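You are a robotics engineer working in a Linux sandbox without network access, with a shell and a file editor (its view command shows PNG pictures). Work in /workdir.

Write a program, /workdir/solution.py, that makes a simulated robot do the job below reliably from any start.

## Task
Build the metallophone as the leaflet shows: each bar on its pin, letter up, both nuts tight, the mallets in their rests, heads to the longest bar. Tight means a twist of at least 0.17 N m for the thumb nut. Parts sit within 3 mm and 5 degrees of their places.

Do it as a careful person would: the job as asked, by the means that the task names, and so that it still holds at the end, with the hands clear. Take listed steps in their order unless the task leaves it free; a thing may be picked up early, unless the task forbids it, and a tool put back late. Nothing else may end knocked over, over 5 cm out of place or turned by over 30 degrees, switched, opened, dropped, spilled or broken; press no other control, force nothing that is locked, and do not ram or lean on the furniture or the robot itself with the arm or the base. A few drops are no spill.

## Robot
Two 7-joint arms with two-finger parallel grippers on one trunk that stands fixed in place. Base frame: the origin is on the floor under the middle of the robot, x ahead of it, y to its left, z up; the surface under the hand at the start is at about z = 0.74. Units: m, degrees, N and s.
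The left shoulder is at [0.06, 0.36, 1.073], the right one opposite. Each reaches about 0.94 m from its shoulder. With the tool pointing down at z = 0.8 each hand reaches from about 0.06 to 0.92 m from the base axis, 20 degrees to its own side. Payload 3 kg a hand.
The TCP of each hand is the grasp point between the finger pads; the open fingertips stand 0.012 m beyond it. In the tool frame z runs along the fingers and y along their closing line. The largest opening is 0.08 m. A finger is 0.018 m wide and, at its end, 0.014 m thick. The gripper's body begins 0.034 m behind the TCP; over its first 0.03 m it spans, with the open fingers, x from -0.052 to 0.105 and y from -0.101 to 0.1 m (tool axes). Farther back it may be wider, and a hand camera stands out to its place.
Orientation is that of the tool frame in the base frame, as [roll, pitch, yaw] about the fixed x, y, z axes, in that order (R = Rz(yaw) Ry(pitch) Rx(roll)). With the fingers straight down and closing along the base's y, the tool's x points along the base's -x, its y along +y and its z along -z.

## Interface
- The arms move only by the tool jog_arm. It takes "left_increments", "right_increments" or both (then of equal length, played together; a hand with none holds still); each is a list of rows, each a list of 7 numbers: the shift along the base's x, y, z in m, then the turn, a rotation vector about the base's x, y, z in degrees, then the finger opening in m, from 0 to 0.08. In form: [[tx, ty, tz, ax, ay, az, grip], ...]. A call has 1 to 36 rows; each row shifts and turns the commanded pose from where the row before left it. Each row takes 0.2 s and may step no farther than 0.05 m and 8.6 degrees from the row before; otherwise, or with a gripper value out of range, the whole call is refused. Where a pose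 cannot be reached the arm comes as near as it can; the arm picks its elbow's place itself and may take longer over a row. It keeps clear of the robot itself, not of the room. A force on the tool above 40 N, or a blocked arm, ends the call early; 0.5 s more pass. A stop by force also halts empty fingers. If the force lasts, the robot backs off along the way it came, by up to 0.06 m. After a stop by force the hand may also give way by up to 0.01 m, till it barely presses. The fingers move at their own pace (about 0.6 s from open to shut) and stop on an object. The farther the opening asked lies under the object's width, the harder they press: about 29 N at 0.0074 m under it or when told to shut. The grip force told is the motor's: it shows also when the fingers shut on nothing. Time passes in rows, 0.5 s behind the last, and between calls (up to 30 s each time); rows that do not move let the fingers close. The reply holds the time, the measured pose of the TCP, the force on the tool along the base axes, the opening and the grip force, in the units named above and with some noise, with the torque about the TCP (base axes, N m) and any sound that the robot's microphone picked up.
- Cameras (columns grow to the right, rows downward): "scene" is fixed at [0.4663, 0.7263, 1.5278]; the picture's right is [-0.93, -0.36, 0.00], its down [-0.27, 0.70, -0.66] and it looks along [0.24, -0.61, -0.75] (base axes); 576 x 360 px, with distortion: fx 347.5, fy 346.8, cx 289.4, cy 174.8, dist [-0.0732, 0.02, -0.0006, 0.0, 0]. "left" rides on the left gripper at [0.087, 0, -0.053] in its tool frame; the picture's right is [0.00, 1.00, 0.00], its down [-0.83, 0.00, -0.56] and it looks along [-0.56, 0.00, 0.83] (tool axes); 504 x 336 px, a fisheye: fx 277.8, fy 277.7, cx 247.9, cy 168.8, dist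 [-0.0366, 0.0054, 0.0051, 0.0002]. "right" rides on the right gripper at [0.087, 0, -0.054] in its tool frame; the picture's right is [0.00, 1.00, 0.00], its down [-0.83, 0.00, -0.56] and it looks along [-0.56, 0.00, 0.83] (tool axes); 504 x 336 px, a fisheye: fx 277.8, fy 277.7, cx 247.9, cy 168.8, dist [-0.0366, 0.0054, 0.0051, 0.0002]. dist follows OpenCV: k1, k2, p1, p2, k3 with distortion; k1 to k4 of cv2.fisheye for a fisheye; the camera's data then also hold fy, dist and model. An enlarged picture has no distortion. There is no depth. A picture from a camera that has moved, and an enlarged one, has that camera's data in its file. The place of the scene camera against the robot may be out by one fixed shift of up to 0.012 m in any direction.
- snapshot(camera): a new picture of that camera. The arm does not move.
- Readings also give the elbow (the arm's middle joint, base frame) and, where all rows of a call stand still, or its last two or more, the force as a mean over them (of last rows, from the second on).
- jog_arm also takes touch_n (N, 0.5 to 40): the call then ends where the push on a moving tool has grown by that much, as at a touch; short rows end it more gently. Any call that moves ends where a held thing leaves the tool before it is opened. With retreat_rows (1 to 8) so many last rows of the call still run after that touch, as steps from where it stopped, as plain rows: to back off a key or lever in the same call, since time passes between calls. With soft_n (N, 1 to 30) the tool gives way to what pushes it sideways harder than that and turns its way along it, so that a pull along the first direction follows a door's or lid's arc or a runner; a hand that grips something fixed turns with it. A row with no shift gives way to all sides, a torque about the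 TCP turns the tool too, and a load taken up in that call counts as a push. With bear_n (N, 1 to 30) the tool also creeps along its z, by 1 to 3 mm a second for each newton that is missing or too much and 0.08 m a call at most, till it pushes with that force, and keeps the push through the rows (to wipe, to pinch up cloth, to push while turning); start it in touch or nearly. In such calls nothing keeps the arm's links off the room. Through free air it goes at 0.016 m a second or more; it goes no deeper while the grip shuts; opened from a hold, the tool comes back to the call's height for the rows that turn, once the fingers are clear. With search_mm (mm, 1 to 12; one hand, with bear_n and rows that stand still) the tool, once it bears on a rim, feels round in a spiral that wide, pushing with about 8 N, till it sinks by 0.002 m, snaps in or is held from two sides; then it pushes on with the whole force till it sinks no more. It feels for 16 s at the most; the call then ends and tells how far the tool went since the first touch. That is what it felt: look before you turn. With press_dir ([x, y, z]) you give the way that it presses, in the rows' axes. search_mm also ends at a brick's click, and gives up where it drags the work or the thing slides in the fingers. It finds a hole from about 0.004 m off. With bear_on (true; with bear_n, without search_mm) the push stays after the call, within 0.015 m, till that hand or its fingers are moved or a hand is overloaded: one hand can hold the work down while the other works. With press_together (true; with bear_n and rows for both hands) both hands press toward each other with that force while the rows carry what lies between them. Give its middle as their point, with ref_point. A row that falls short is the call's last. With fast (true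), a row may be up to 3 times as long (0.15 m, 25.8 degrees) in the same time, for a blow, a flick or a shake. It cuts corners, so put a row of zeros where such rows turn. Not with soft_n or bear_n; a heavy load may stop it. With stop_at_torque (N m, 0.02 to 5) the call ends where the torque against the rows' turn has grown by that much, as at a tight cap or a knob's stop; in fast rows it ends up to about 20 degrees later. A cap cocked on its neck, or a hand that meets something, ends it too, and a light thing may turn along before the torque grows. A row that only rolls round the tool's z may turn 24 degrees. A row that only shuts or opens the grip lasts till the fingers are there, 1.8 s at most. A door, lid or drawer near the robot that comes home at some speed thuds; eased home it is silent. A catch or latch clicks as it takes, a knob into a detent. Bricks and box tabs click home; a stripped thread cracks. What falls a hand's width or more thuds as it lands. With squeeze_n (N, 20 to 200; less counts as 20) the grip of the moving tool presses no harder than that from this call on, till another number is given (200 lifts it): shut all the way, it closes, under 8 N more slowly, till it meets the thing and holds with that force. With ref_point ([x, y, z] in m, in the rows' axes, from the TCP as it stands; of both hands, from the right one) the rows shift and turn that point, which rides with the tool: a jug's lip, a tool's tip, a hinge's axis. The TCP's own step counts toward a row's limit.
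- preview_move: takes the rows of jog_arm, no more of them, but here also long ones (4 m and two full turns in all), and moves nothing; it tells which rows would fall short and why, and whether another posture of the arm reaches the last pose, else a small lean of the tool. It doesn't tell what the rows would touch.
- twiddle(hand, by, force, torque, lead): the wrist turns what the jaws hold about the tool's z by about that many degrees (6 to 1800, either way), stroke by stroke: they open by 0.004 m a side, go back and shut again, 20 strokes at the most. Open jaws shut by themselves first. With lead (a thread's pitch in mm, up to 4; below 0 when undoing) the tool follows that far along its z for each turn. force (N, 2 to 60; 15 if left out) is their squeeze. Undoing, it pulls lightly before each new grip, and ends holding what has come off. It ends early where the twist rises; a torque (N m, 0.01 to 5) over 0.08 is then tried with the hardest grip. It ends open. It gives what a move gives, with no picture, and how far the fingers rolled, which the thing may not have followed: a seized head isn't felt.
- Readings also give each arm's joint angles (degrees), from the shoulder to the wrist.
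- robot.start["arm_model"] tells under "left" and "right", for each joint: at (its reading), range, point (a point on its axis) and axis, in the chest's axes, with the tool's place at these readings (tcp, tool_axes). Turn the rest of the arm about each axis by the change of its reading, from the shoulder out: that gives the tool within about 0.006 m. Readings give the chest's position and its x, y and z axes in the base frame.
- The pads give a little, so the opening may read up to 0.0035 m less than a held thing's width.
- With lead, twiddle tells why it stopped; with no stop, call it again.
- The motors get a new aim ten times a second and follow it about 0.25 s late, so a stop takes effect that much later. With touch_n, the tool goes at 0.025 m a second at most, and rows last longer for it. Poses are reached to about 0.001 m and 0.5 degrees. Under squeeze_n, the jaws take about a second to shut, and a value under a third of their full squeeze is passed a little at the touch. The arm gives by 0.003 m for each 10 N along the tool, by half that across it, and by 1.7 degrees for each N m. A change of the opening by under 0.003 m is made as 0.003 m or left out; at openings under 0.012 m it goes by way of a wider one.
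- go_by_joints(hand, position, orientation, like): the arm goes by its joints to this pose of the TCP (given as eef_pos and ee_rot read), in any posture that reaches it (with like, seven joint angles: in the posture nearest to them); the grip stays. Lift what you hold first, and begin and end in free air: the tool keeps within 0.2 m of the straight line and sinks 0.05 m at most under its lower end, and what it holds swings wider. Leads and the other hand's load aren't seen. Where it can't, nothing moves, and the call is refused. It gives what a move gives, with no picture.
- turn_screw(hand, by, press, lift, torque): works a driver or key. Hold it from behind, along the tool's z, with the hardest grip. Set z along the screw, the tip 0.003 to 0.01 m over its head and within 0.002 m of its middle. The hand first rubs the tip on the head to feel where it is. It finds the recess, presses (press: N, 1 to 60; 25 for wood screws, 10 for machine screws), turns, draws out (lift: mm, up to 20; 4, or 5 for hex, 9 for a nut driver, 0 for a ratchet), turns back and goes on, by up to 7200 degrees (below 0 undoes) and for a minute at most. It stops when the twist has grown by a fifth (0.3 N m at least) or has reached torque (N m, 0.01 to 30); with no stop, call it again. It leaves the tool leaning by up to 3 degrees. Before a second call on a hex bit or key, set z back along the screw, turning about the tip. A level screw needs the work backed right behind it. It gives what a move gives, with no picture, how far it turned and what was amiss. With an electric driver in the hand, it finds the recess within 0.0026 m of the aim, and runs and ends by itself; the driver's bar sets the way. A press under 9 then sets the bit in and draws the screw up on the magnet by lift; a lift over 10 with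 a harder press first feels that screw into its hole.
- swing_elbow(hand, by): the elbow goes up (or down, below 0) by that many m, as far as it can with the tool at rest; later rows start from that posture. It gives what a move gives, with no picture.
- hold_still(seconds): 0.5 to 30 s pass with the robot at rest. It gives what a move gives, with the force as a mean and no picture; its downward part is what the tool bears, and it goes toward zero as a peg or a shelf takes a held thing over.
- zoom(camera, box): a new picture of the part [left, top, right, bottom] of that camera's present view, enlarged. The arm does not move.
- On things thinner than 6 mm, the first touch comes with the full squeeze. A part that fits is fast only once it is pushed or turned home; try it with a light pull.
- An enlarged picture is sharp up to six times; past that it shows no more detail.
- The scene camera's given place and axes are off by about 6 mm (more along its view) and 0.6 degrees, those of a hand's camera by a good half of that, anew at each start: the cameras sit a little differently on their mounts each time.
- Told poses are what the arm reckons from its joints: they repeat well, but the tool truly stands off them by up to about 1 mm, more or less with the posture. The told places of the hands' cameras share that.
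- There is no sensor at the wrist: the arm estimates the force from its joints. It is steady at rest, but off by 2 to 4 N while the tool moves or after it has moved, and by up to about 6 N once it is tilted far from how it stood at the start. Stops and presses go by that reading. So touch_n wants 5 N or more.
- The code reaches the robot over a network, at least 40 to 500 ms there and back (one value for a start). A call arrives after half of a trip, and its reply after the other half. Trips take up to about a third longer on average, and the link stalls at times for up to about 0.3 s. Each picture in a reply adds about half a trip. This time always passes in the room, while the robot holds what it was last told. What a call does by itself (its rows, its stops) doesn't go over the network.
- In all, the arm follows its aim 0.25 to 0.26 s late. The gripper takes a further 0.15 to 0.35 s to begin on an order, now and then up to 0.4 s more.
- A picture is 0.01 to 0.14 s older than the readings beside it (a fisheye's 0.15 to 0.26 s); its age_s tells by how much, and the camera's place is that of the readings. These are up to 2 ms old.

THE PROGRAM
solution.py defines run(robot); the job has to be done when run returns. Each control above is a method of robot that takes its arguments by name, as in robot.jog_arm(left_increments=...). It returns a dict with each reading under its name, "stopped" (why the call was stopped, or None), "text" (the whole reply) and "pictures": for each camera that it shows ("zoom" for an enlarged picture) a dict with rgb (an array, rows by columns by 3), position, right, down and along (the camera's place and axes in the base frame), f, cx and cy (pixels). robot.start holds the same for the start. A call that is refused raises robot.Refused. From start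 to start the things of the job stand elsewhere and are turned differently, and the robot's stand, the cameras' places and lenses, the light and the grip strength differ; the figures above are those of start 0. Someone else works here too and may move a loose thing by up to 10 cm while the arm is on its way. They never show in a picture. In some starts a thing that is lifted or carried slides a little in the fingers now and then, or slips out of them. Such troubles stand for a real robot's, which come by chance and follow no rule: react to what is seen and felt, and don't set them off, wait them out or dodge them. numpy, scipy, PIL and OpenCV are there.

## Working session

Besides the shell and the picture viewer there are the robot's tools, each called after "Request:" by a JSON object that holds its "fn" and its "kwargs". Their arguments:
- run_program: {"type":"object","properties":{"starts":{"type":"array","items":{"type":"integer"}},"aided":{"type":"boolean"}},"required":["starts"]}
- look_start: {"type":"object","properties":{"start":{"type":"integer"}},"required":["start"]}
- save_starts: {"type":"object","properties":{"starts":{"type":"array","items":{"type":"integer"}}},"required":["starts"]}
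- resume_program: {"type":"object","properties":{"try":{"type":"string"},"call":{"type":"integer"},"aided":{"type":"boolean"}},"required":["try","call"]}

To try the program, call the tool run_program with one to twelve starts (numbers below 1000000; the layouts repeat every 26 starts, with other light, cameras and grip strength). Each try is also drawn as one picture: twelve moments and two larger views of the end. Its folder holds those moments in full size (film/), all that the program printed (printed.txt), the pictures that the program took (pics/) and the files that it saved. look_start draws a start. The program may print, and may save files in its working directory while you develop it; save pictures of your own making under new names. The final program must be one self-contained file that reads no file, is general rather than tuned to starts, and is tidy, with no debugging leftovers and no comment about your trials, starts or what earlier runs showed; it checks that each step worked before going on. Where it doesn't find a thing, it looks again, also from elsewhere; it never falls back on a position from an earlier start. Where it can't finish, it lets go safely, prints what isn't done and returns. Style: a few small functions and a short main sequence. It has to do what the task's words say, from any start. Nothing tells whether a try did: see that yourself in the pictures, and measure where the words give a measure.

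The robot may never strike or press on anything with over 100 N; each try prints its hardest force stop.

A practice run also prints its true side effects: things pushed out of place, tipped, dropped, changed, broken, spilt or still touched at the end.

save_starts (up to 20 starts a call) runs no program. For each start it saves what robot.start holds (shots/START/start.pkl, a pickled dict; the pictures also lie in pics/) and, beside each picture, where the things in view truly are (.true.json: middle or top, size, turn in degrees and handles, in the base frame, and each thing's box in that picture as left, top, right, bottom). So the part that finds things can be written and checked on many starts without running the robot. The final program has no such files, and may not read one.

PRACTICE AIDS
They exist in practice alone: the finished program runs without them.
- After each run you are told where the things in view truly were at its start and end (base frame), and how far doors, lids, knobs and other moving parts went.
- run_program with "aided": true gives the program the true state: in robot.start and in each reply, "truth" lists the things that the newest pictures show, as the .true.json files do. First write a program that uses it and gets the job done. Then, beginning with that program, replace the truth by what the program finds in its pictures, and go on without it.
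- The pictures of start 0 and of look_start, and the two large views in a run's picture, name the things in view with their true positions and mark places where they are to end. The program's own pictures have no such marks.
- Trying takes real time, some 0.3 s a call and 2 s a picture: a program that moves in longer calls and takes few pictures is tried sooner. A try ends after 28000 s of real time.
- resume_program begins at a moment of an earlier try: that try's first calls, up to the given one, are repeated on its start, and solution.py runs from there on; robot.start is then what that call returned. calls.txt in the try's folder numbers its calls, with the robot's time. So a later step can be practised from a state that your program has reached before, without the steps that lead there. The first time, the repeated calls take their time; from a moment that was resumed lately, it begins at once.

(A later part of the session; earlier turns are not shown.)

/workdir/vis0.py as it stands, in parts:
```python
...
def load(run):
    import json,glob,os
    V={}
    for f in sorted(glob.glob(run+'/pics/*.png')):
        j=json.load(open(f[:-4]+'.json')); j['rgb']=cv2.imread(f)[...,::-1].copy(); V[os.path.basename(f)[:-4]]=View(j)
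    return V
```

Request:
{"fn": "run_program", "kwargs": {"starts": [104,105,106,107,108,109,110,111,112,113,114,115]}}

```text
start 104: the program ran to its end; ended at 1627 s after 723 calls; force stops 0; side effects: none; picture: runs/047_start104/film.png
truly, at the start (base frame, m): metallophone frame middle [0.755, 0.057, 0.784], turned 177.0 degrees; pin rail middle [0.765, 0.438, 0.77], turned 0.0 degrees; keeper strip middle [0.748, -0.272, 0.759], turned 1.0 degrees; red tone bar middle [0.838, -0.159, 0.757], turned -89.0 degrees; orange tone bar middle [0.673, 0.385, 0.757], turned -90.0 degrees; yellow tone bar middle [0.858, 0.327, 0.757], turned -90.0 degrees; green tone bar middle [0.654, -0.222, 0.757], turned -89.0 degrees; teal tone bar middle [0.858, 0.385, 0.757], turned -90.0 degrees; blue tone bar middle [0.653, -0.164, 0.757], turned -89.0 degrees; purple tone bar middle [0.673, 0.327, 0.757], turned -90.0 degrees; white tone bar middle [0.839, -0.217, 0.757], turned -89.0 degrees; mallet middle [0.765, 0.483, 0.758], turned 180.0 degrees; mallet middle [0.749, -0.318, 0.758], turned -179.0 degrees; thumb nut middle [0.608, 0.481, 0.751], turned 180.0 degrees; thumb nut middle [0.755, -0.22, 0.751], turned -146.0 degrees; keeper tray middle [0.747, -0.237, 0.749], turned -89.0 degrees
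truly, at the end (base frame, m): metallophone frame middle [0.678, 0.082, 0.784], turned -90.0 degrees; pin rail middle [0.75, 0.082, 0.79], turned -90.0 degrees; keeper strip middle [0.75, 0.082, 0.812], turned 90.0 degrees; red tone bar middle [0.709, 0.215, 0.791], turned -89.0 degrees; orange tone bar middle [0.71, 0.177, 0.791], turned -89.0 degrees; yellow tone bar middle [0.713, 0.139, 0.791], turned -90.0 degrees; green tone bar middle [0.715, 0.102, 0.791], turned -90.0 degrees; teal tone bar middle [0.717, 0.063, 0.791], turned -90.0 degrees; blue tone bar middle [0.719, 0.026, 0.791], turned -90.0 degrees; purple tone bar middle [0.721, -0.013, 0.791], turned -90.0 degrees; white tone bar middle [0.723, -0.051, 0.791], turned -89.0 degrees; mallet middle [0.614, 0.082, 0.768], turned -89.0 degrees; mallet middle [0.584, 0.083, 0.768], turned -89.0 degrees; thumb nut middle [0.749, 0.253, 0.823], turned 145.0 degrees; thumb nut middle [0.751, -0.087, 0.823], turned -178.0 degrees; pin rail tray middle [0.765, 0.403, 0.749], turned -90.0 degrees
The metallophone is built.

start 105: the program ran to its end; ended at 1776 s after 695 calls; force stops 0; side effects: none; picture: runs/047_start105/film.png
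truly, at the start (base frame, m): metallophone frame middle [0.74, -0.008, 0.784], turned 175.0 degrees; pin rail middle [0.765, 0.338, 0.77], turned 0.0 degrees; keeper strip middle [0.755, -0.364, 0.759], turned 0.0 degrees; red tone bar middle [0.847, -0.253, 0.757], turned -90.0 degrees; orange tone bar middle [0.673, 0.285, 0.757], turned -90.0 degrees; yellow tone bar middle [0.858, 0.227, 0.757], turned -90.0 degrees; green tone bar middle [0.662, -0.311, 0.757], turned -90.0 degrees; teal tone bar middle [0.858, 0.285, 0.757], turned -90.0 degrees; blue tone bar middle [0.662, -0.253, 0.757], turned -90.0 degrees; purple tone bar middle [0.673, 0.227, 0.757], turned -90.0 degrees; white tone bar middle [0.847, -0.311, 0.757], turned -90.0 degrees; mallet middle [0.765, 0.383, 0.758], turned 180.0 degrees; mallet middle [0.755, -0.409, 0.758], turned -180.0 degrees; thumb nut middle [0.608, 0.381, 0.751], turned 180.0 degrees; thumb nut middle [0.598, -0.407, 0.751], turned -180.0 degrees; keeper tray middle [0.755, -0.329, 0.749], turned -90.0 degrees
truly, at the end (base frame, m): metallophone frame middle [0.679, -0.011, 0.784], turned -90.0 degrees; pin rail middle [0.751, -0.012, 0.79], turned -90.0 degrees; keeper strip middle [0.751, -0.011, 0.812], turned 90.0 degrees; red tone bar middle [0.711, 0.123, 0.791], turned -90.0 degrees; orange tone bar middle [0.713, 0.084, 0.791], turned -90.0 degrees; yellow tone bar middle [0.714, 0.046, 0.791], turned -90.0 degrees; green tone bar middle [0.716, 0.009, 0.791], turned -91.0 degrees; teal tone bar middle [0.718, -0.03, 0.791], turned -90.0 degrees; blue tone bar middle [0.72, -0.067, 0.791], turned -92.0 degrees; purple tone bar middle [0.722, -0.105, 0.791], turned -91.0 degrees; white tone bar middle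 [0.722, -0.144, 0.791], turned -90.0 degrees; mallet middle [0.615, -0.01, 0.768], turned -90.0 degrees; mallet middle [0.585, -0.011, 0.768], turned -90.0 degrees; thumb nut middle [0.751, 0.159, 0.823], turned 152.0 degrees; thumb nut middle [0.75, -0.181, 0.823], turned 139.0 degrees; keeper tray middle [0.755, -0.329, 0.749], turned -90.0 degrees
The metallophone is built.

start 106: the program ran to its end; ended at 1612 s after 670 calls; force stops 0; side effects: none; picture: runs/047_start106/film.png
truly, at the start (base frame, m): metallophone frame middle [0.758, 0.021, 0.784], turned -167.0 degrees; pin rail middle [0.765, 0.388, 0.77], turned 0.0 degrees; keeper strip middle [0.76, -0.329, 0.759], turned 1.0 degrees; red tone bar middle [0.851, -0.216, 0.757], turned -89.0 degrees; orange tone bar middle [0.673, 0.335, 0.757], turned -90.0 degrees; yellow tone bar middle [0.858, 0.277, 0.757], turned -90.0 degrees; green tone bar middle [0.667, -0.277, 0.757], turned -89.0 degrees; teal tone bar middle [0.858, 0.335, 0.757], turned -90.0 degrees; blue tone bar middle [0.665, -0.219, 0.757], turned -89.0 degrees; purple tone bar middle [0.673, 0.277, 0.757], turned -90.0 degrees; white tone bar middle [0.852, -0.274, 0.757], turned -89.0 degrees; mallet middle [0.765, 0.433, 0.758], turned 180.0 degrees; mallet middle [0.761, -0.374, 0.758], turned -179.0 degrees; thumb nut middle [0.608, 0.431, 0.751], turned 180.0 degrees; thumb nut middle [0.604, -0.374, 0.751], turned -179.0 degrees; keeper tray middle [0.76, -0.294, 0.749], turned -89.0 degrees
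truly, at the end (base frame, m): metallophone frame middle [0.68, 0.029, 0.784], turned -90.0 degrees; pin rail middle [0.753, 0.031, 0.79], turned 90.0 degrees; keeper strip middle [0.753, 0.03, 0.812], turned 91.0 degrees; red tone bar middle [0.71, 0.164, 0.791], turned -90.0 degrees; orange tone bar middle [0.713, 0.124, 0.791], turned -89.0 degrees; yellow tone bar middle [0.716, 0.087, 0.791], turned -89.0 degrees; green tone bar middle [0.717, 0.05, 0.791], turned -90.0 degrees; teal tone bar middle [0.72, 0.011, 0.791], turned -89.0 degrees; blue tone bar middle [0.723, -0.026, 0.791], turned -90.0 degrees; purple tone bar middle [0.724, -0.064, 0.791], turned -89.0 degrees; white tone bar middle [0.726, -0.103, 0.791], turned -89.0 degrees; mallet middle [0.616, 0.028, 0.768], turned -90.0 degrees; mallet middle [0.587, 0.028, 0.768], turned -90.0 degrees; thumb nut middle [0.751, 0.2, 0.823], turned 151.0 degrees; thumb nut middle [0.754, -0.14, 0.823], turned 152.0 degrees; pin rail tray middle [0.766, 0.352, 0.749], turned -90.0 degrees
The metallophone is built.

start 107: the program ran to its end; ended at 1741 s after 701 calls; force stops 0; side effects: none; picture: runs/047_start107/film.png
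truly, at the start (base frame, m): metallophone frame middle [0.76, 0.136, 0.784], turned -171.0 degrees; pin rail middle [0.765, 0.488, 0.77], turned 0.0 degrees; keeper strip middle [0.751, -0.231, 0.759], turned -4.0 degrees; red tone bar middle [0.85, -0.126, 0.757], turned -94.0 degrees; orange tone bar middle [0.672, 0.435, 0.757], turned -90.0 degrees; yellow tone bar middle [0.857, 0.377, 0.757], turned -90.0 degrees; green tone bar middle [0.662, -0.173, 0.757], turned -94.0 degrees; teal tone bar middle [0.857, 0.435, 0.757], turned -90.0 degrees; blue tone bar middle [0.665, -0.115, 0.757], turned -94.0 degrees; purple tone bar middle [0.672, 0.377, 0.757], turned -90.0 degrees; white tone bar middle [0.846, -0.184, 0.757], turned -94.0 degrees; mallet middle [0.765, 0.534, 0.758], turned 180.0 degrees; mallet middle [0.748, -0.277, 0.758], turned 176.0 degrees; thumb nut middle [0.608, 0.531, 0.751], turned -180.0 degrees; thumb nut middle [0.58, -0.118, 0.751], turned -152.0 degrees; keeper tray middle [0.753, -0.196, 0.749], turned -94.0 degrees
truly, at the end (base frame, m): metallophone frame middle [0.678, 0.131, 0.784], turned -90.0 degrees; pin rail middle [0.75, 0.131, 0.79], turned -90.0 degrees; keeper strip middle [0.75, 0.13, 0.812], turned 90.0 degrees; red tone bar middle [0.709, 0.264, 0.791], turned -90.0 degrees; orange tone bar middle [0.711, 0.225, 0.791], turned -90.0 degrees; yellow tone bar middle [0.714, 0.187, 0.791], turned -90.0 degrees; green tone bar middle [0.714, 0.149, 0.791], turned -90.0 degrees; teal tone bar middle [0.716, 0.112, 0.791], turned -90.0 degrees; blue tone bar middle [0.719, 0.075, 0.791], turned -91.0 degrees; purple tone bar middle [0.72, 0.035, 0.791], turned -90.0 degrees; white tone bar middle [0.721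, -0.003, 0.791], turned -90.0 degrees; mallet middle [0.615, 0.13, 0.768], turned -90.0 degrees; mallet middle [0.584, 0.132, 0.768], turned -90.0 degrees; thumb nut middle [0.75, 0.301, 0.823], turned 149.0 degrees; thumb nut middle [0.751, -0.039, 0.823], turned 176.0 degrees; pin rail tray middle [0.765, 0.453, 0.749], turned -90.0 degrees
The metallophone is built.

start 108: the program ran to its end; ended at 1870 s after 744 calls; force stops 0; side effects: none; picture: runs/047_start108/film.png
truly, at the start (base frame, m): metallophone frame middle [0.742, 0.072, 0.784], turned -89.0 degrees; pin rail middle [0.765, 0.438, 0.77], turned 0.0 degrees; keeper strip middle [0.765, -0.281, 0.759], turned 2.0 degrees; red tone bar middle [0.852, -0.166, 0.757], turned -88.0 degrees; orange tone bar middle [0.673, 0.385, 0.757], turned -90.0 degrees; yellow tone bar middle [0.858, 0.327, 0.757], turned -90.0 degrees; green tone bar middle [0.67, -0.232, 0.757], turned -88.0 degrees; teal tone bar middle [0.858, 0.385, 0.757], turned -90.0 degrees; blue tone bar middle [0.667, -0.174, 0.757], turned -88.0 degrees; purple tone bar middle [0.673, 0.327, 0.757], turned -90.0 degrees; white tone bar middle [0.855, -0.224, 0.757], turned -88.0 degrees; mallet middle [0.765, 0.483, 0.758], turned 180.0 degrees; mallet middle [0.767, -0.326, 0.758], turned -178.0 degrees; thumb nut middle [0.608, 0.481, 0.751], turned 180.0 degrees; thumb nut middle [0.61, -0.33, 0.751], turned -178.0 degrees; keeper tray middle [0.763, -0.246, 0.749], turned -88.0 degrees
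truly, at the end (base frame, m): metallophone frame middle [0.679, 0.078, 0.784], turned -90.0 degrees; pin rail middle [0.751, 0.079, 0.79], turned -89.0 degrees; keeper strip middle [0.75, 0.079, 0.812], turned 90.0 degrees; red tone bar middle [0.708, 0.211, 0.791], turned -90.0 degrees; orange tone bar middle [0.711, 0.173, 0.791], turned -90.0 degrees; yellow tone bar middle [0.714, 0.135, 0.791], turned -89.0 degrees; green tone bar middle [0.716, 0.099, 0.791], turned -91.0 degrees; teal tone bar middle [0.719, 0.06, 0.791], turned -90.0 degrees; blue tone bar middle [0.721, 0.022, 0.791], turned -89.0 degrees; purple tone bar middle [0.722, -0.017, 0.791], turned -89.0 degrees; white tone bar middle [0.724, -0.055, 0.791], turned -89.0 degrees; mallet middle [0.615, 0.078, 0.768], turned -90.0 degrees; mallet middle [0.584, 0.078, 0.768], turned -89.0 degrees; thumb nut middle [0.749, 0.249, 0.823], turned 154.0 degrees; thumb nut middle [0.752, -0.091, 0.823], turned 163.0 degrees; pin rail tray middle [0.765, 0.403, 0.749], turned -90.0 degrees
The metallophone is built.

start 109: the program ran to its end; ended at 1754 s after 723 calls; force stops 0; side effects: none; picture: runs/047_start109/film.png
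truly, at the start (base frame, m): metallophone frame middle [0.807, 0.088, 0.784], turned -88.0 degrees; pin rail middle [0.765, 0.438, 0.77], turned 0.0 degrees; keeper strip middle [0.765, -0.278, 0.759], turned 0.0 degrees; red tone bar middle [0.858, -0.167, 0.757], turned -90.0 degrees; orange tone bar middle [0.673, 0.385, 0.757], turned -90.0 degrees; yellow tone bar middle [0.857, 0.327, 0.757], turned -90.0 degrees; green tone bar middle [0.672, -0.225, 0.757], turned -90.0 degrees; teal tone bar middle [0.858, 0.385, 0.757], turned -90.0 degrees; blue tone bar middle [0.672, -0.167, 0.757], turned -90.0 degrees; purple tone bar middle [0.673, 0.327, 0.757], turned -90.0 degrees; white tone bar middle [0.858, -0.225, 0.757], turned -90.0 degrees; mallet middle [0.765, 0.484, 0.758], turned -180.0 degrees; mallet middle [0.765, -0.324, 0.758], turned 180.0 degrees; thumb nut middle [0.595, 0.499, 0.752], turned -57.0 degrees; thumb nut middle [0.562, -0.33, 0.749], turned 12.0 degrees; keeper tray middle [0.765, -0.243, 0.749], turned -90.0 degrees
truly, at the end (base frame, m): metallophone frame middle [0.681, 0.081, 0.784], turned -90.0 degrees; pin rail middle [0.752, 0.081, 0.79], turned -90.0 degrees; keeper strip middle [0.753, 0.082, 0.812], turned 90.0 degrees; red tone bar middle [0.71, 0.214, 0.791], turned -90.0 degrees; orange tone bar middle [0.713, 0.176, 0.791], turned -90.0 degrees; yellow tone bar middle [0.715, 0.138, 0.791], turned -90.0 degrees; green tone bar middle [0.716, 0.101, 0.791], turned -90.0 degrees; teal tone bar middle [0.718, 0.063, 0.791], turned -90.0 degrees; blue tone bar middle [0.72, 0.024, 0.791], turned -90.0 degrees; purple tone bar middle [0.722, -0.014, 0.791], turned -90.0 degrees; white tone bar middle [0.723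, -0.052, 0.791], turned -90.0 degrees; mallet middle [0.616, 0.08, 0.768], turned -90.0 degrees; mallet middle [0.587, 0.082, 0.768], turned -89.0 degrees; thumb nut middle [0.752, 0.251, 0.823], turned -86.0 degrees; thumb nut middle [0.753, -0.089, 0.823], turned -19.0 degrees; pin rail tray middle [0.766, 0.403, 0.749], turned -90.0 degrees
The metallophone is built.

start 110: the program ran to its end; ended at 1872 s after 807 calls; force stops 0; side effects: none; picture: runs/047_start110/film.png
truly, at the start (base frame, m): metallophone frame middle [0.769, -0.058, 0.784], turned -174.0 degrees; pin rail middle [0.765, 0.338, 0.77], turned 0.0 degrees; keeper strip middle [0.753, -0.367, 0.759], turned -1.0 degrees; red tone bar middle [0.847, -0.258, 0.757], turned -91.0 degrees; orange tone bar middle [0.672, 0.285, 0.757], turned -90.0 degrees; yellow tone bar middle [0.857, 0.227, 0.757], turned -90.0 degrees; green tone bar middle [0.661, -0.312, 0.757], turned -91.0 degrees; teal tone bar middle [0.857, 0.285, 0.757], turned -90.0 degrees; blue tone bar middle [0.662, -0.254, 0.757], turned -91.0 degrees; purple tone bar middle [0.672, 0.227, 0.757], turned -90.0 degrees; white tone bar middle [0.846, -0.316, 0.757], turned -91.0 degrees; mallet middle [0.765, 0.384, 0.758], turned 180.0 degrees; mallet middle [0.752, -0.413, 0.758], turned 179.0 degrees; thumb nut middle [0.608, 0.381, 0.751], turned -180.0 degrees; thumb nut middle [0.595, -0.407, 0.751], turned 179.0 degrees; keeper tray middle [0.753, -0.332, 0.749], turned -91.0 degrees
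truly, at the end (base frame, m): metallophone frame middle [0.679, -0.012, 0.784], turned -90.0 degrees; pin rail middle [0.751, -0.011, 0.79], turned -90.0 degrees; keeper strip middle [0.751, -0.011, 0.812], turned 90.0 degrees; red tone bar middle [0.709, 0.123, 0.791], turned -90.0 degrees; orange tone bar middle [0.711, 0.083, 0.791], turned -89.0 degrees; yellow tone bar middle [0.714, 0.047, 0.791], turned -90.0 degrees; green tone bar middle [0.715, 0.009, 0.791], turned -90.0 degrees; teal tone bar middle [0.718, -0.03, 0.791], turned -89.0 degrees; blue tone bar middle [0.72, -0.067, 0.791], turned -90.0 degrees; purple tone bar middle [0.722, -0.105, 0.791], turned -90.0 degrees; white tone bar middle [0.723, -0.143, 0.791], turned -90.0 degrees; mallet middle [0.615, -0.012, 0.768], turned -90.0 degrees; mallet middle [0.585, -0.013, 0.768], turned -90.0 degrees; thumb nut middle [0.75, 0.159, 0.823], turned 149.0 degrees; thumb nut middle [0.752, -0.181, 0.823], turned 147.0 degrees; keeper tray middle [0.753, -0.332, 0.749], turned -91.0 degrees
The metallophone is built.

start 111: the program ran to its end; ended at 1739 s after 652 calls; force stops 0; side effects: none; picture: runs/047_start111/film.png
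truly, at the start (base frame, m): metallophone frame middle [0.799, 0.029, 0.784], turned -97.0 degrees; pin rail middle [0.765, 0.388, 0.77], turned 0.0 degrees; keeper strip middle [0.745, -0.333, 0.759], turned 0.0 degrees; red tone bar middle [0.838, -0.223, 0.757], turned -90.0 degrees; orange tone bar middle [0.673, 0.335, 0.757], turned -90.0 degrees; yellow tone bar middle [0.858, 0.277, 0.757], turned -90.0 degrees; green tone bar middle [0.653, -0.28, 0.757], turned -90.0 degrees; teal tone bar middle [0.858, 0.335, 0.757], turned -90.0 degrees; blue tone bar middle [0.653, -0.222, 0.757], turned -90.0 degrees; purple tone bar middle [0.673, 0.277, 0.757], turned -90.0 degrees; white tone bar middle [0.838, -0.281, 0.757], turned -90.0 degrees; mallet middle [0.765, 0.433, 0.758], turned 180.0 degrees; mallet middle [0.745, -0.379, 0.758], turned 180.0 degrees; thumb nut middle [0.608, 0.431, 0.751], turned 180.0 degrees; thumb nut middle [0.582, -0.383, 0.751], turned -88.0 degrees; pin rail tray middle [0.765, 0.353, 0.749], turned -90.0 degrees
truly, at the end (base frame, m): metallophone frame middle [0.679, 0.027, 0.784], turned -90.0 degrees; pin rail middle [0.751, 0.027, 0.79], turned -90.0 degrees; keeper strip middle [0.751, 0.027, 0.812], turned 90.0 degrees; red tone bar middle [0.71, 0.159, 0.791], turned -90.0 degrees; orange tone bar middle [0.713, 0.122, 0.791], turned -90.0 degrees; yellow tone bar middle [0.715, 0.083, 0.791], turned -90.0 degrees; green tone bar middle [0.716, 0.046, 0.791], turned -90.0 degrees; teal tone bar middle [0.718, 0.008, 0.791], turned -90.0 degrees; blue tone bar middle [0.72, -0.029, 0.791], turned -91.0 degrees; purple tone bar middle [0.721, -0.068, 0.791], turned -90.0 degrees; white tone bar middle [0.722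, -0.106, 0.791], turned -90.0 degrees; mallet middle [0.615, 0.027, 0.768], turned -90.0 degrees; mallet middle [0.586, 0.027, 0.768], turned -90.0 degrees; thumb nut middle [0.751, 0.197, 0.823], turned 149.0 degrees; thumb nut middle [0.751, -0.143, 0.823], turned -119.0 degrees; pin rail tray middle [0.765, 0.353, 0.749], turned -90.0 degrees
The metallophone is built.

start 112: the program ran to its end; ended at 1659 s after 711 calls; force stops 0; side effects: none; picture: runs/047_start112/film.png
truly, at the start (base frame, m): metallophone frame middle [0.77, 0.011, 0.784], turned 172.0 degrees; pin rail middle [0.765, 0.438, 0.77], turned 0.0 degrees; keeper strip middle [0.765, -0.278, 0.759], turned 0.0 degrees; red tone bar middle [0.857, -0.167, 0.757], turned -90.0 degrees; orange tone bar middle [0.673, 0.385, 0.757], turned -90.0 degrees; yellow tone bar middle [0.858, 0.327, 0.757], turned -90.0 degrees; green tone bar middle [0.672, -0.225, 0.757], turned -90.0 degrees; teal tone bar middle [0.858, 0.385, 0.757], turned -90.0 degrees; blue tone bar middle [0.672, -0.167, 0.757], turned -90.0 degrees; purple tone bar middle [0.673, 0.327, 0.757], turned -90.0 degrees; white tone bar middle [0.857, -0.225, 0.757], turned -90.0 degrees; mallet middle [0.765, 0.483, 0.758], turned 180.0 degrees; mallet middle [0.765, -0.324, 0.758], turned 180.0 degrees; thumb nut middle [0.608, 0.481, 0.751], turned 180.0 degrees; thumb nut middle [0.608, -0.321, 0.751], turned 180.0 degrees; keeper tray middle [0.765, -0.243, 0.749], turned -90.0 degrees
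truly, at the end (base frame, m): metallophone frame middle [0.679, 0.079, 0.784], turned -90.0 degrees; pin rail middle [0.751, 0.079, 0.79], turned -90.0 degrees; keeper strip middle [0.751, 0.079, 0.812], turned 90.0 degrees; red tone bar middle [0.71, 0.212, 0.791], turned -90.0 degrees; orange tone bar middle [0.712, 0.174, 0.791], turned -90.0 degrees; yellow tone bar middle [0.714, 0.136, 0.791], turned -91.0 degrees; green tone bar middle [0.715, 0.099, 0.791], turned -90.0 degrees; teal tone bar middle [0.717, 0.059, 0.791], turned -90.0 degrees; blue tone bar middle [0.719, 0.023, 0.791], turned -90.0 degrees; purple tone bar middle [0.72, -0.015, 0.791], turned -90.0 degrees; white tone bar middle [0.722, -0.054, 0.791], turned -90.0 degrees; mallet middle [0.615, 0.079, 0.768], turned -90.0 degrees; mallet middle [0.585, 0.079, 0.768], turned -90.0 degrees; thumb nut middle [0.751, 0.249, 0.823], turned 154.0 degrees; thumb nut middle [0.751, -0.091, 0.823], turned 148.0 degrees; pin rail tray middle [0.765, 0.403, 0.749], turned -90.0 degrees
The metallophone is built.

start 113: the program ran to its end; ended at 1831 s after 733 calls; force stops 0; side effects: none; picture: runs/047_start113/film.png
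truly, at the start (base frame, m): metallophone frame middle [0.758, 0.07, 0.784], turned -88.0 degrees; pin rail middle [0.765, 0.438, 0.77], turned 0.0 degrees; keeper strip middle [0.761, -0.288, 0.759], turned -3.0 degrees; red tone bar middle [0.858, -0.182, 0.757], turned -93.0 degrees; orange tone bar middle [0.673, 0.385, 0.757], turned -90.0 degrees; yellow tone bar middle [0.858, 0.327, 0.757], turned -90.0 degrees; green tone bar middle [0.671, -0.231, 0.757], turned -93.0 degrees; teal tone bar middle [0.858, 0.385, 0.757], turned -90.0 degrees; blue tone bar middle [0.673, -0.173, 0.757], turned -93.0 degrees; purple tone bar middle [0.673, 0.327, 0.757], turned -90.0 degrees; white tone bar middle [0.856, -0.24, 0.757], turned -93.0 degrees; mallet middle [0.765, 0.483, 0.758], turned 180.0 degrees; mallet middle [0.759, -0.334, 0.758], turned 177.0 degrees; thumb nut middle [0.608, 0.481, 0.751], turned 180.0 degrees; thumb nut middle [0.602, -0.324, 0.751], turned 177.0 degrees; keeper tray middle [0.762, -0.253, 0.749], turned -93.0 degrees
truly, at the end (base frame, m): metallophone frame middle [0.679, 0.075, 0.784], turned -90.0 degrees; pin rail middle [0.751, 0.075, 0.79], turned -90.0 degrees; keeper strip middle [0.751, 0.075, 0.812], turned 90.0 degrees; red tone bar middle [0.709, 0.209, 0.791], turned -91.0 degrees; orange tone bar middle [0.711, 0.17, 0.791], turned -90.0 degrees; yellow tone bar middle [0.714, 0.134, 0.791], turned -90.0 degrees; green tone bar middle [0.715, 0.095, 0.791], turned -90.0 degrees; teal tone bar middle [0.719, 0.057, 0.791], turned -90.0 degrees; blue tone bar middle [0.721, 0.02, 0.791], turned -91.0 degrees; purple tone bar middle [0.723, -0.019, 0.791], turned -89.0 degrees; white tone bar middle [0.724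, -0.057, 0.791], turned -89.0 degrees; mallet middle [0.615, 0.075, 0.768], turned -89.0 degrees; mallet middle [0.585, 0.075, 0.768], turned -90.0 degrees; thumb nut middle [0.75, 0.246, 0.823], turned 154.0 degrees; thumb nut middle [0.752, -0.094, 0.823], turned 143.0 degrees; pin rail tray middle [0.765, 0.403, 0.749], turned -90.0 degrees
The metallophone is built.

start 114: the program ran to its end; ended at 1669 s after 687 calls; force stops 0; side effects: none; picture: runs/047_start114/film.png
truly, at the start (base frame, m): metallophone frame middle [0.804, 0.085, 0.784], turned -90.0 degrees; pin rail middle [0.765, 0.438, 0.77], turned 0.0 degrees; keeper strip middle [0.757, -0.268, 0.759], turned 1.0 degrees; red tone bar middle [0.848, -0.156, 0.757], turned -89.0 degrees; orange tone bar middle [0.673, 0.385, 0.757], turned -90.0 degrees; yellow tone bar middle [0.858, 0.327, 0.757], turned -90.0 degrees; green tone bar middle [0.664, -0.216, 0.757], turned -89.0 degrees; teal tone bar middle [0.858, 0.385, 0.757], turned -90.0 degrees; blue tone bar middle [0.663, -0.158, 0.757], turned -89.0 degrees; purple tone bar middle [0.673, 0.327, 0.757], turned -90.0 degrees; white tone bar middle [0.849, -0.214, 0.757], turned -89.0 degrees; mallet middle [0.765, 0.483, 0.758], turned 180.0 degrees; mallet middle [0.757, -0.314, 0.758], turned -179.0 degrees; thumb nut middle [0.613, 0.492, 0.751], turned 93.0 degrees; thumb nut middle [0.606, -0.323, 0.751], turned 101.0 degrees; pin rail tray middle [0.765, 0.403, 0.749], turned -90.0 degrees
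truly, at the end (base frame, m): metallophone frame middle [0.68, 0.084, 0.784], turned -90.0 degrees; pin rail middle [0.753, 0.084, 0.79], turned -90.0 degrees; keeper strip middle [0.752, 0.084, 0.812], turned 90.0 degrees; red tone bar middle [0.71, 0.216, 0.791], turned -90.0 degrees; orange tone bar middle [0.713, 0.178, 0.791], turned -90.0 degrees; yellow tone bar middle [0.715, 0.14, 0.791], turned -90.0 degrees; green tone bar middle [0.716, 0.104, 0.791], turned -90.0 degrees; teal tone bar middle [0.719, 0.064, 0.791], turned -90.0 degrees; blue tone bar middle [0.721, 0.027, 0.791], turned -90.0 degrees; purple tone bar middle [0.723, -0.011, 0.791], turned -90.0 degrees; white tone bar middle [0.725, -0.049, 0.791], turned -90.0 degrees; mallet middle [0.616, 0.083, 0.768], turned -90.0 degrees; mallet middle [0.586, 0.084, 0.768], turned -89.0 degrees; thumb nut middle [0.751, 0.254, 0.823], turned 66.0 degrees; thumb nut middle [0.753, -0.086, 0.823], turned 86.0 degrees; pin rail tray middle [0.765, 0.403, 0.749], turned -90.0 degrees
The metallophone is built.

start 115: the program ran to its end; ended at 1813 s after 701 calls; force stops 0; side effects: none; picture: runs/047_start115/film.png
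truly, at the start (base frame, m): metallophone frame middle [0.753, 0.127, 0.784], turned -96.0 degrees; pin rail middle [0.765, 0.488, 0.77], turned 0.0 degrees; keeper strip middle [0.763, -0.226, 0.759], turned 0.0 degrees; red tone bar middle [0.855, -0.115, 0.757], turned -90.0 degrees; orange tone bar middle [0.672, 0.435, 0.757], turned -90.0 degrees; yellow tone bar middle [0.857, 0.377, 0.757], turned -90.0 degrees; green tone bar middle [0.67, -0.173, 0.757], turned -90.0 degrees; teal tone bar middle [0.857, 0.435, 0.757], turned -90.0 degrees; blue tone bar middle [0.67, -0.115, 0.757], turned -90.0 degrees; purple tone bar middle [0.672, 0.377, 0.757], turned -90.0 degrees; white tone bar middle [0.855, -0.173, 0.757], turned -90.0 degrees; mallet middle [0.765, 0.534, 0.758], turned 180.0 degrees; mallet middle [0.763, -0.272, 0.758], turned 180.0 degrees; thumb nut middle [0.61, 0.545, 0.751], turned -86.0 degrees; thumb nut middle [0.606, -0.269, 0.751], turned 180.0 degrees; keeper tray middle [0.763, -0.191, 0.749], turned -90.0 degrees
truly, at the end (base frame, m): metallophone frame middle [0.68, 0.131, 0.784], turned -90.0 degrees; pin rail middle [0.752, 0.13, 0.79], turned -90.0 degrees; keeper strip middle [0.752, 0.13, 0.812], turned 90.0 degrees; red tone bar middle [0.711, 0.262, 0.791], turned -91.0 degrees; orange tone bar middle [0.713, 0.224, 0.791], turned -90.0 degrees; yellow tone bar middle [0.716, 0.187, 0.791], turned -90.0 degrees; green tone bar middle [0.716, 0.15, 0.791], turned -91.0 degrees; teal tone bar middle [0.717, 0.112, 0.791], turned -90.0 degrees; blue tone bar middle [0.72, 0.073, 0.791], turned -90.0 degrees; purple tone bar middle [0.721, 0.035, 0.791], turned -90.0 degrees; white tone bar middle [0.722, -0.003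, 0.791], turned -90.0 degrees; mallet middle [0.615, 0.131, 0.768], turned -90.0 degrees; mallet middle [0.586, 0.131, 0.768], turned -90.0 degrees; thumb nut middle [0.753, 0.3, 0.823], turned 125.0 degrees; thumb nut middle [0.751, -0.04, 0.823], turned 144.0 degrees; pin rail tray middle [0.765, 0.453, 0.749], turned -90.0 degrees
The metallophone is built.
```

```bash
cd /workdir && cp solution.py tmp/final_047.py && ls runs | grep -E "start16$" && for d in runs/047_*; do echo $d $(grep -c . $d/calls.txt) $(grep -ciE "left the tool|slip|thud" $d/calls.txt); done; head -30 runs/047_start110/calls.txt | cut -c1-220
```

```text
031_start16
032_start16
033_start16
034_start16
035_start16
036_start16
037_start16
038_start16
040_start16
runs/047_start104 723 0
runs/047_start105 695 0
runs/047_start106 670 0
runs/047_start107 701 0
runs/047_start108 744 0
runs/047_start109 723 0
runs/047_start110 807 0
runs/047_start111 652 0
runs/047_start112 711 0
runs/047_start113 733 0
runs/047_start114 687 0
runs/047_start115 701 0
1 3.5 s jog_arm
2 4.3 s jog_arm
3 7.9 s jog_arm
4 8.0 s snapshot
5 10.7 s jog_arm
6 10.8 s snapshot
7 13.3 s jog_arm
8 13.4 s snapshot
9 18.1 s jog_arm
10 18.9 s jog_arm
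11 21.3 s jog_arm
12 21.4 s snapshot
13 24.1 s jog_arm
14 24.2 s snapshot
15 43.9 s jog_arm
16 50.1 s jog_arm
17 51.1 s jog_arm
18 51.2 s snapshot
19 51.4 s zoom
20 52.5 s jog_arm
21 56.7 s jog_arm
22 57.7 s jog_arm
23 57.8 s snapshot
24 58.0 s zoom
25 59.1 s jog_arm
26 63.9 s jog_arm
27 64.9 s jog_arm
28 65.0 s snapshot
29 65.2 s zoom
30 66.2 s jog_arm
```

View /workdir/runs/047_start110/film.png

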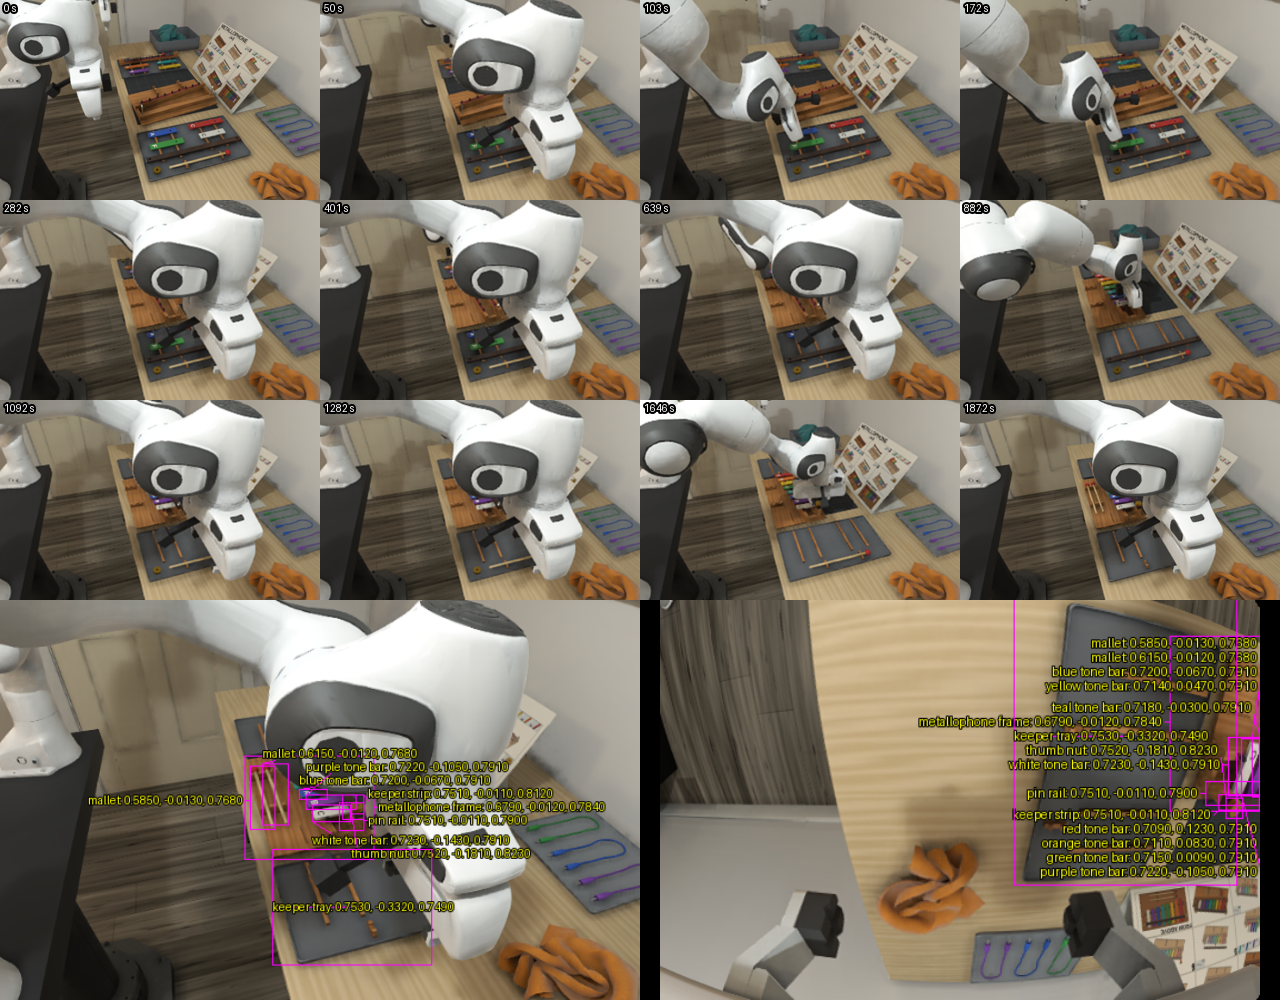

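```bash
cd /workdir && cat shots/16/pics/*scene*.true.json 2>/dev/null | python3 -c "
import json,sys
for t in json.load(sys.stdin):
    if 'nut' in t['name'] or 'tray' in t['name']: print(t)
" ; ls shots/16 shots/16/pics; cat tmp/ex_nut.py; grep -nE "nut|STOP" runs/040_start16/log.txt | tail -32 | cut -c1-220
```

```text
shots/16:
pics
start.pkl

shots/16/pics:
000_left.json
000_left.png
000_left.true.json
000_right.json
000_right.png
000_right.true.json
000_scene.json
000_scene.png
000_scene.true.json
_i2 = install
def install(bench, part):
    if part.kind == "nut":
        part.face_up = False; log("upright:", shows_face(bench, part)); turn_over(bench, part, [])
    _i2(bench, part)
def fit_all(bench, parts):
    if parts[0].kind == "mallet": raise Unfinished("dev stop")
22:51 t108 recognise thumb nut 1.33 [573.7 527.2 742.8|0.2 -0.1 -0.0] err (-0.3 -0.8 -3.7) tilt 0
23:51 t108 recognise thumb nut 1.25 [583.1 -117.2 743.2|0.1 -0.1 -0.0] err (0.1 0.8 -2.3) tilt 7
70:151 t339 STOP jog_arm stopped in row 9 (left hand): the force on the tool changed by as much as was asked; the c
117:217 t438 STOP jog_arm stopped in row 3 (left hand): the held thing left the tool; the commanded pose is now the measured one
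304:520 t993 ===== thumb nut
306:520 t993 choose thumb nut 1 left [0.0 0.0 15.2|0.0 0.0 90.0] [750.9 304.5 815.6|-0.0 0.0 0.3] [19.4 55.6 13.5 58.1 -12.1 67.6 -58.1]
307:524 t1009   fit#140 thumb nut 0.9 [574.4 526.8 745.7|-0.1 0.1 -0.0] d (0.6 -0.4 2.9 -0.3 0.2 -0) err (0.4 -1.2 -0.8) tilt 0
308:529 t1015   fit#141 thumb nut 0.94 [574.3 527.5 746.7|0.4 0.0 -0.0] d (-0 0.7 1 0.5 -0.1 -0) err (0.3 -0.5 0.2) tilt 0Traceback (most recent call last):
  File "<string>", line 4, in <module>
    if 'nut' in t['name'] or 'tray' in t['name']: print(t)
                ~^^^^^^^^
TypeError: string indices must be integers, not 'str'
```

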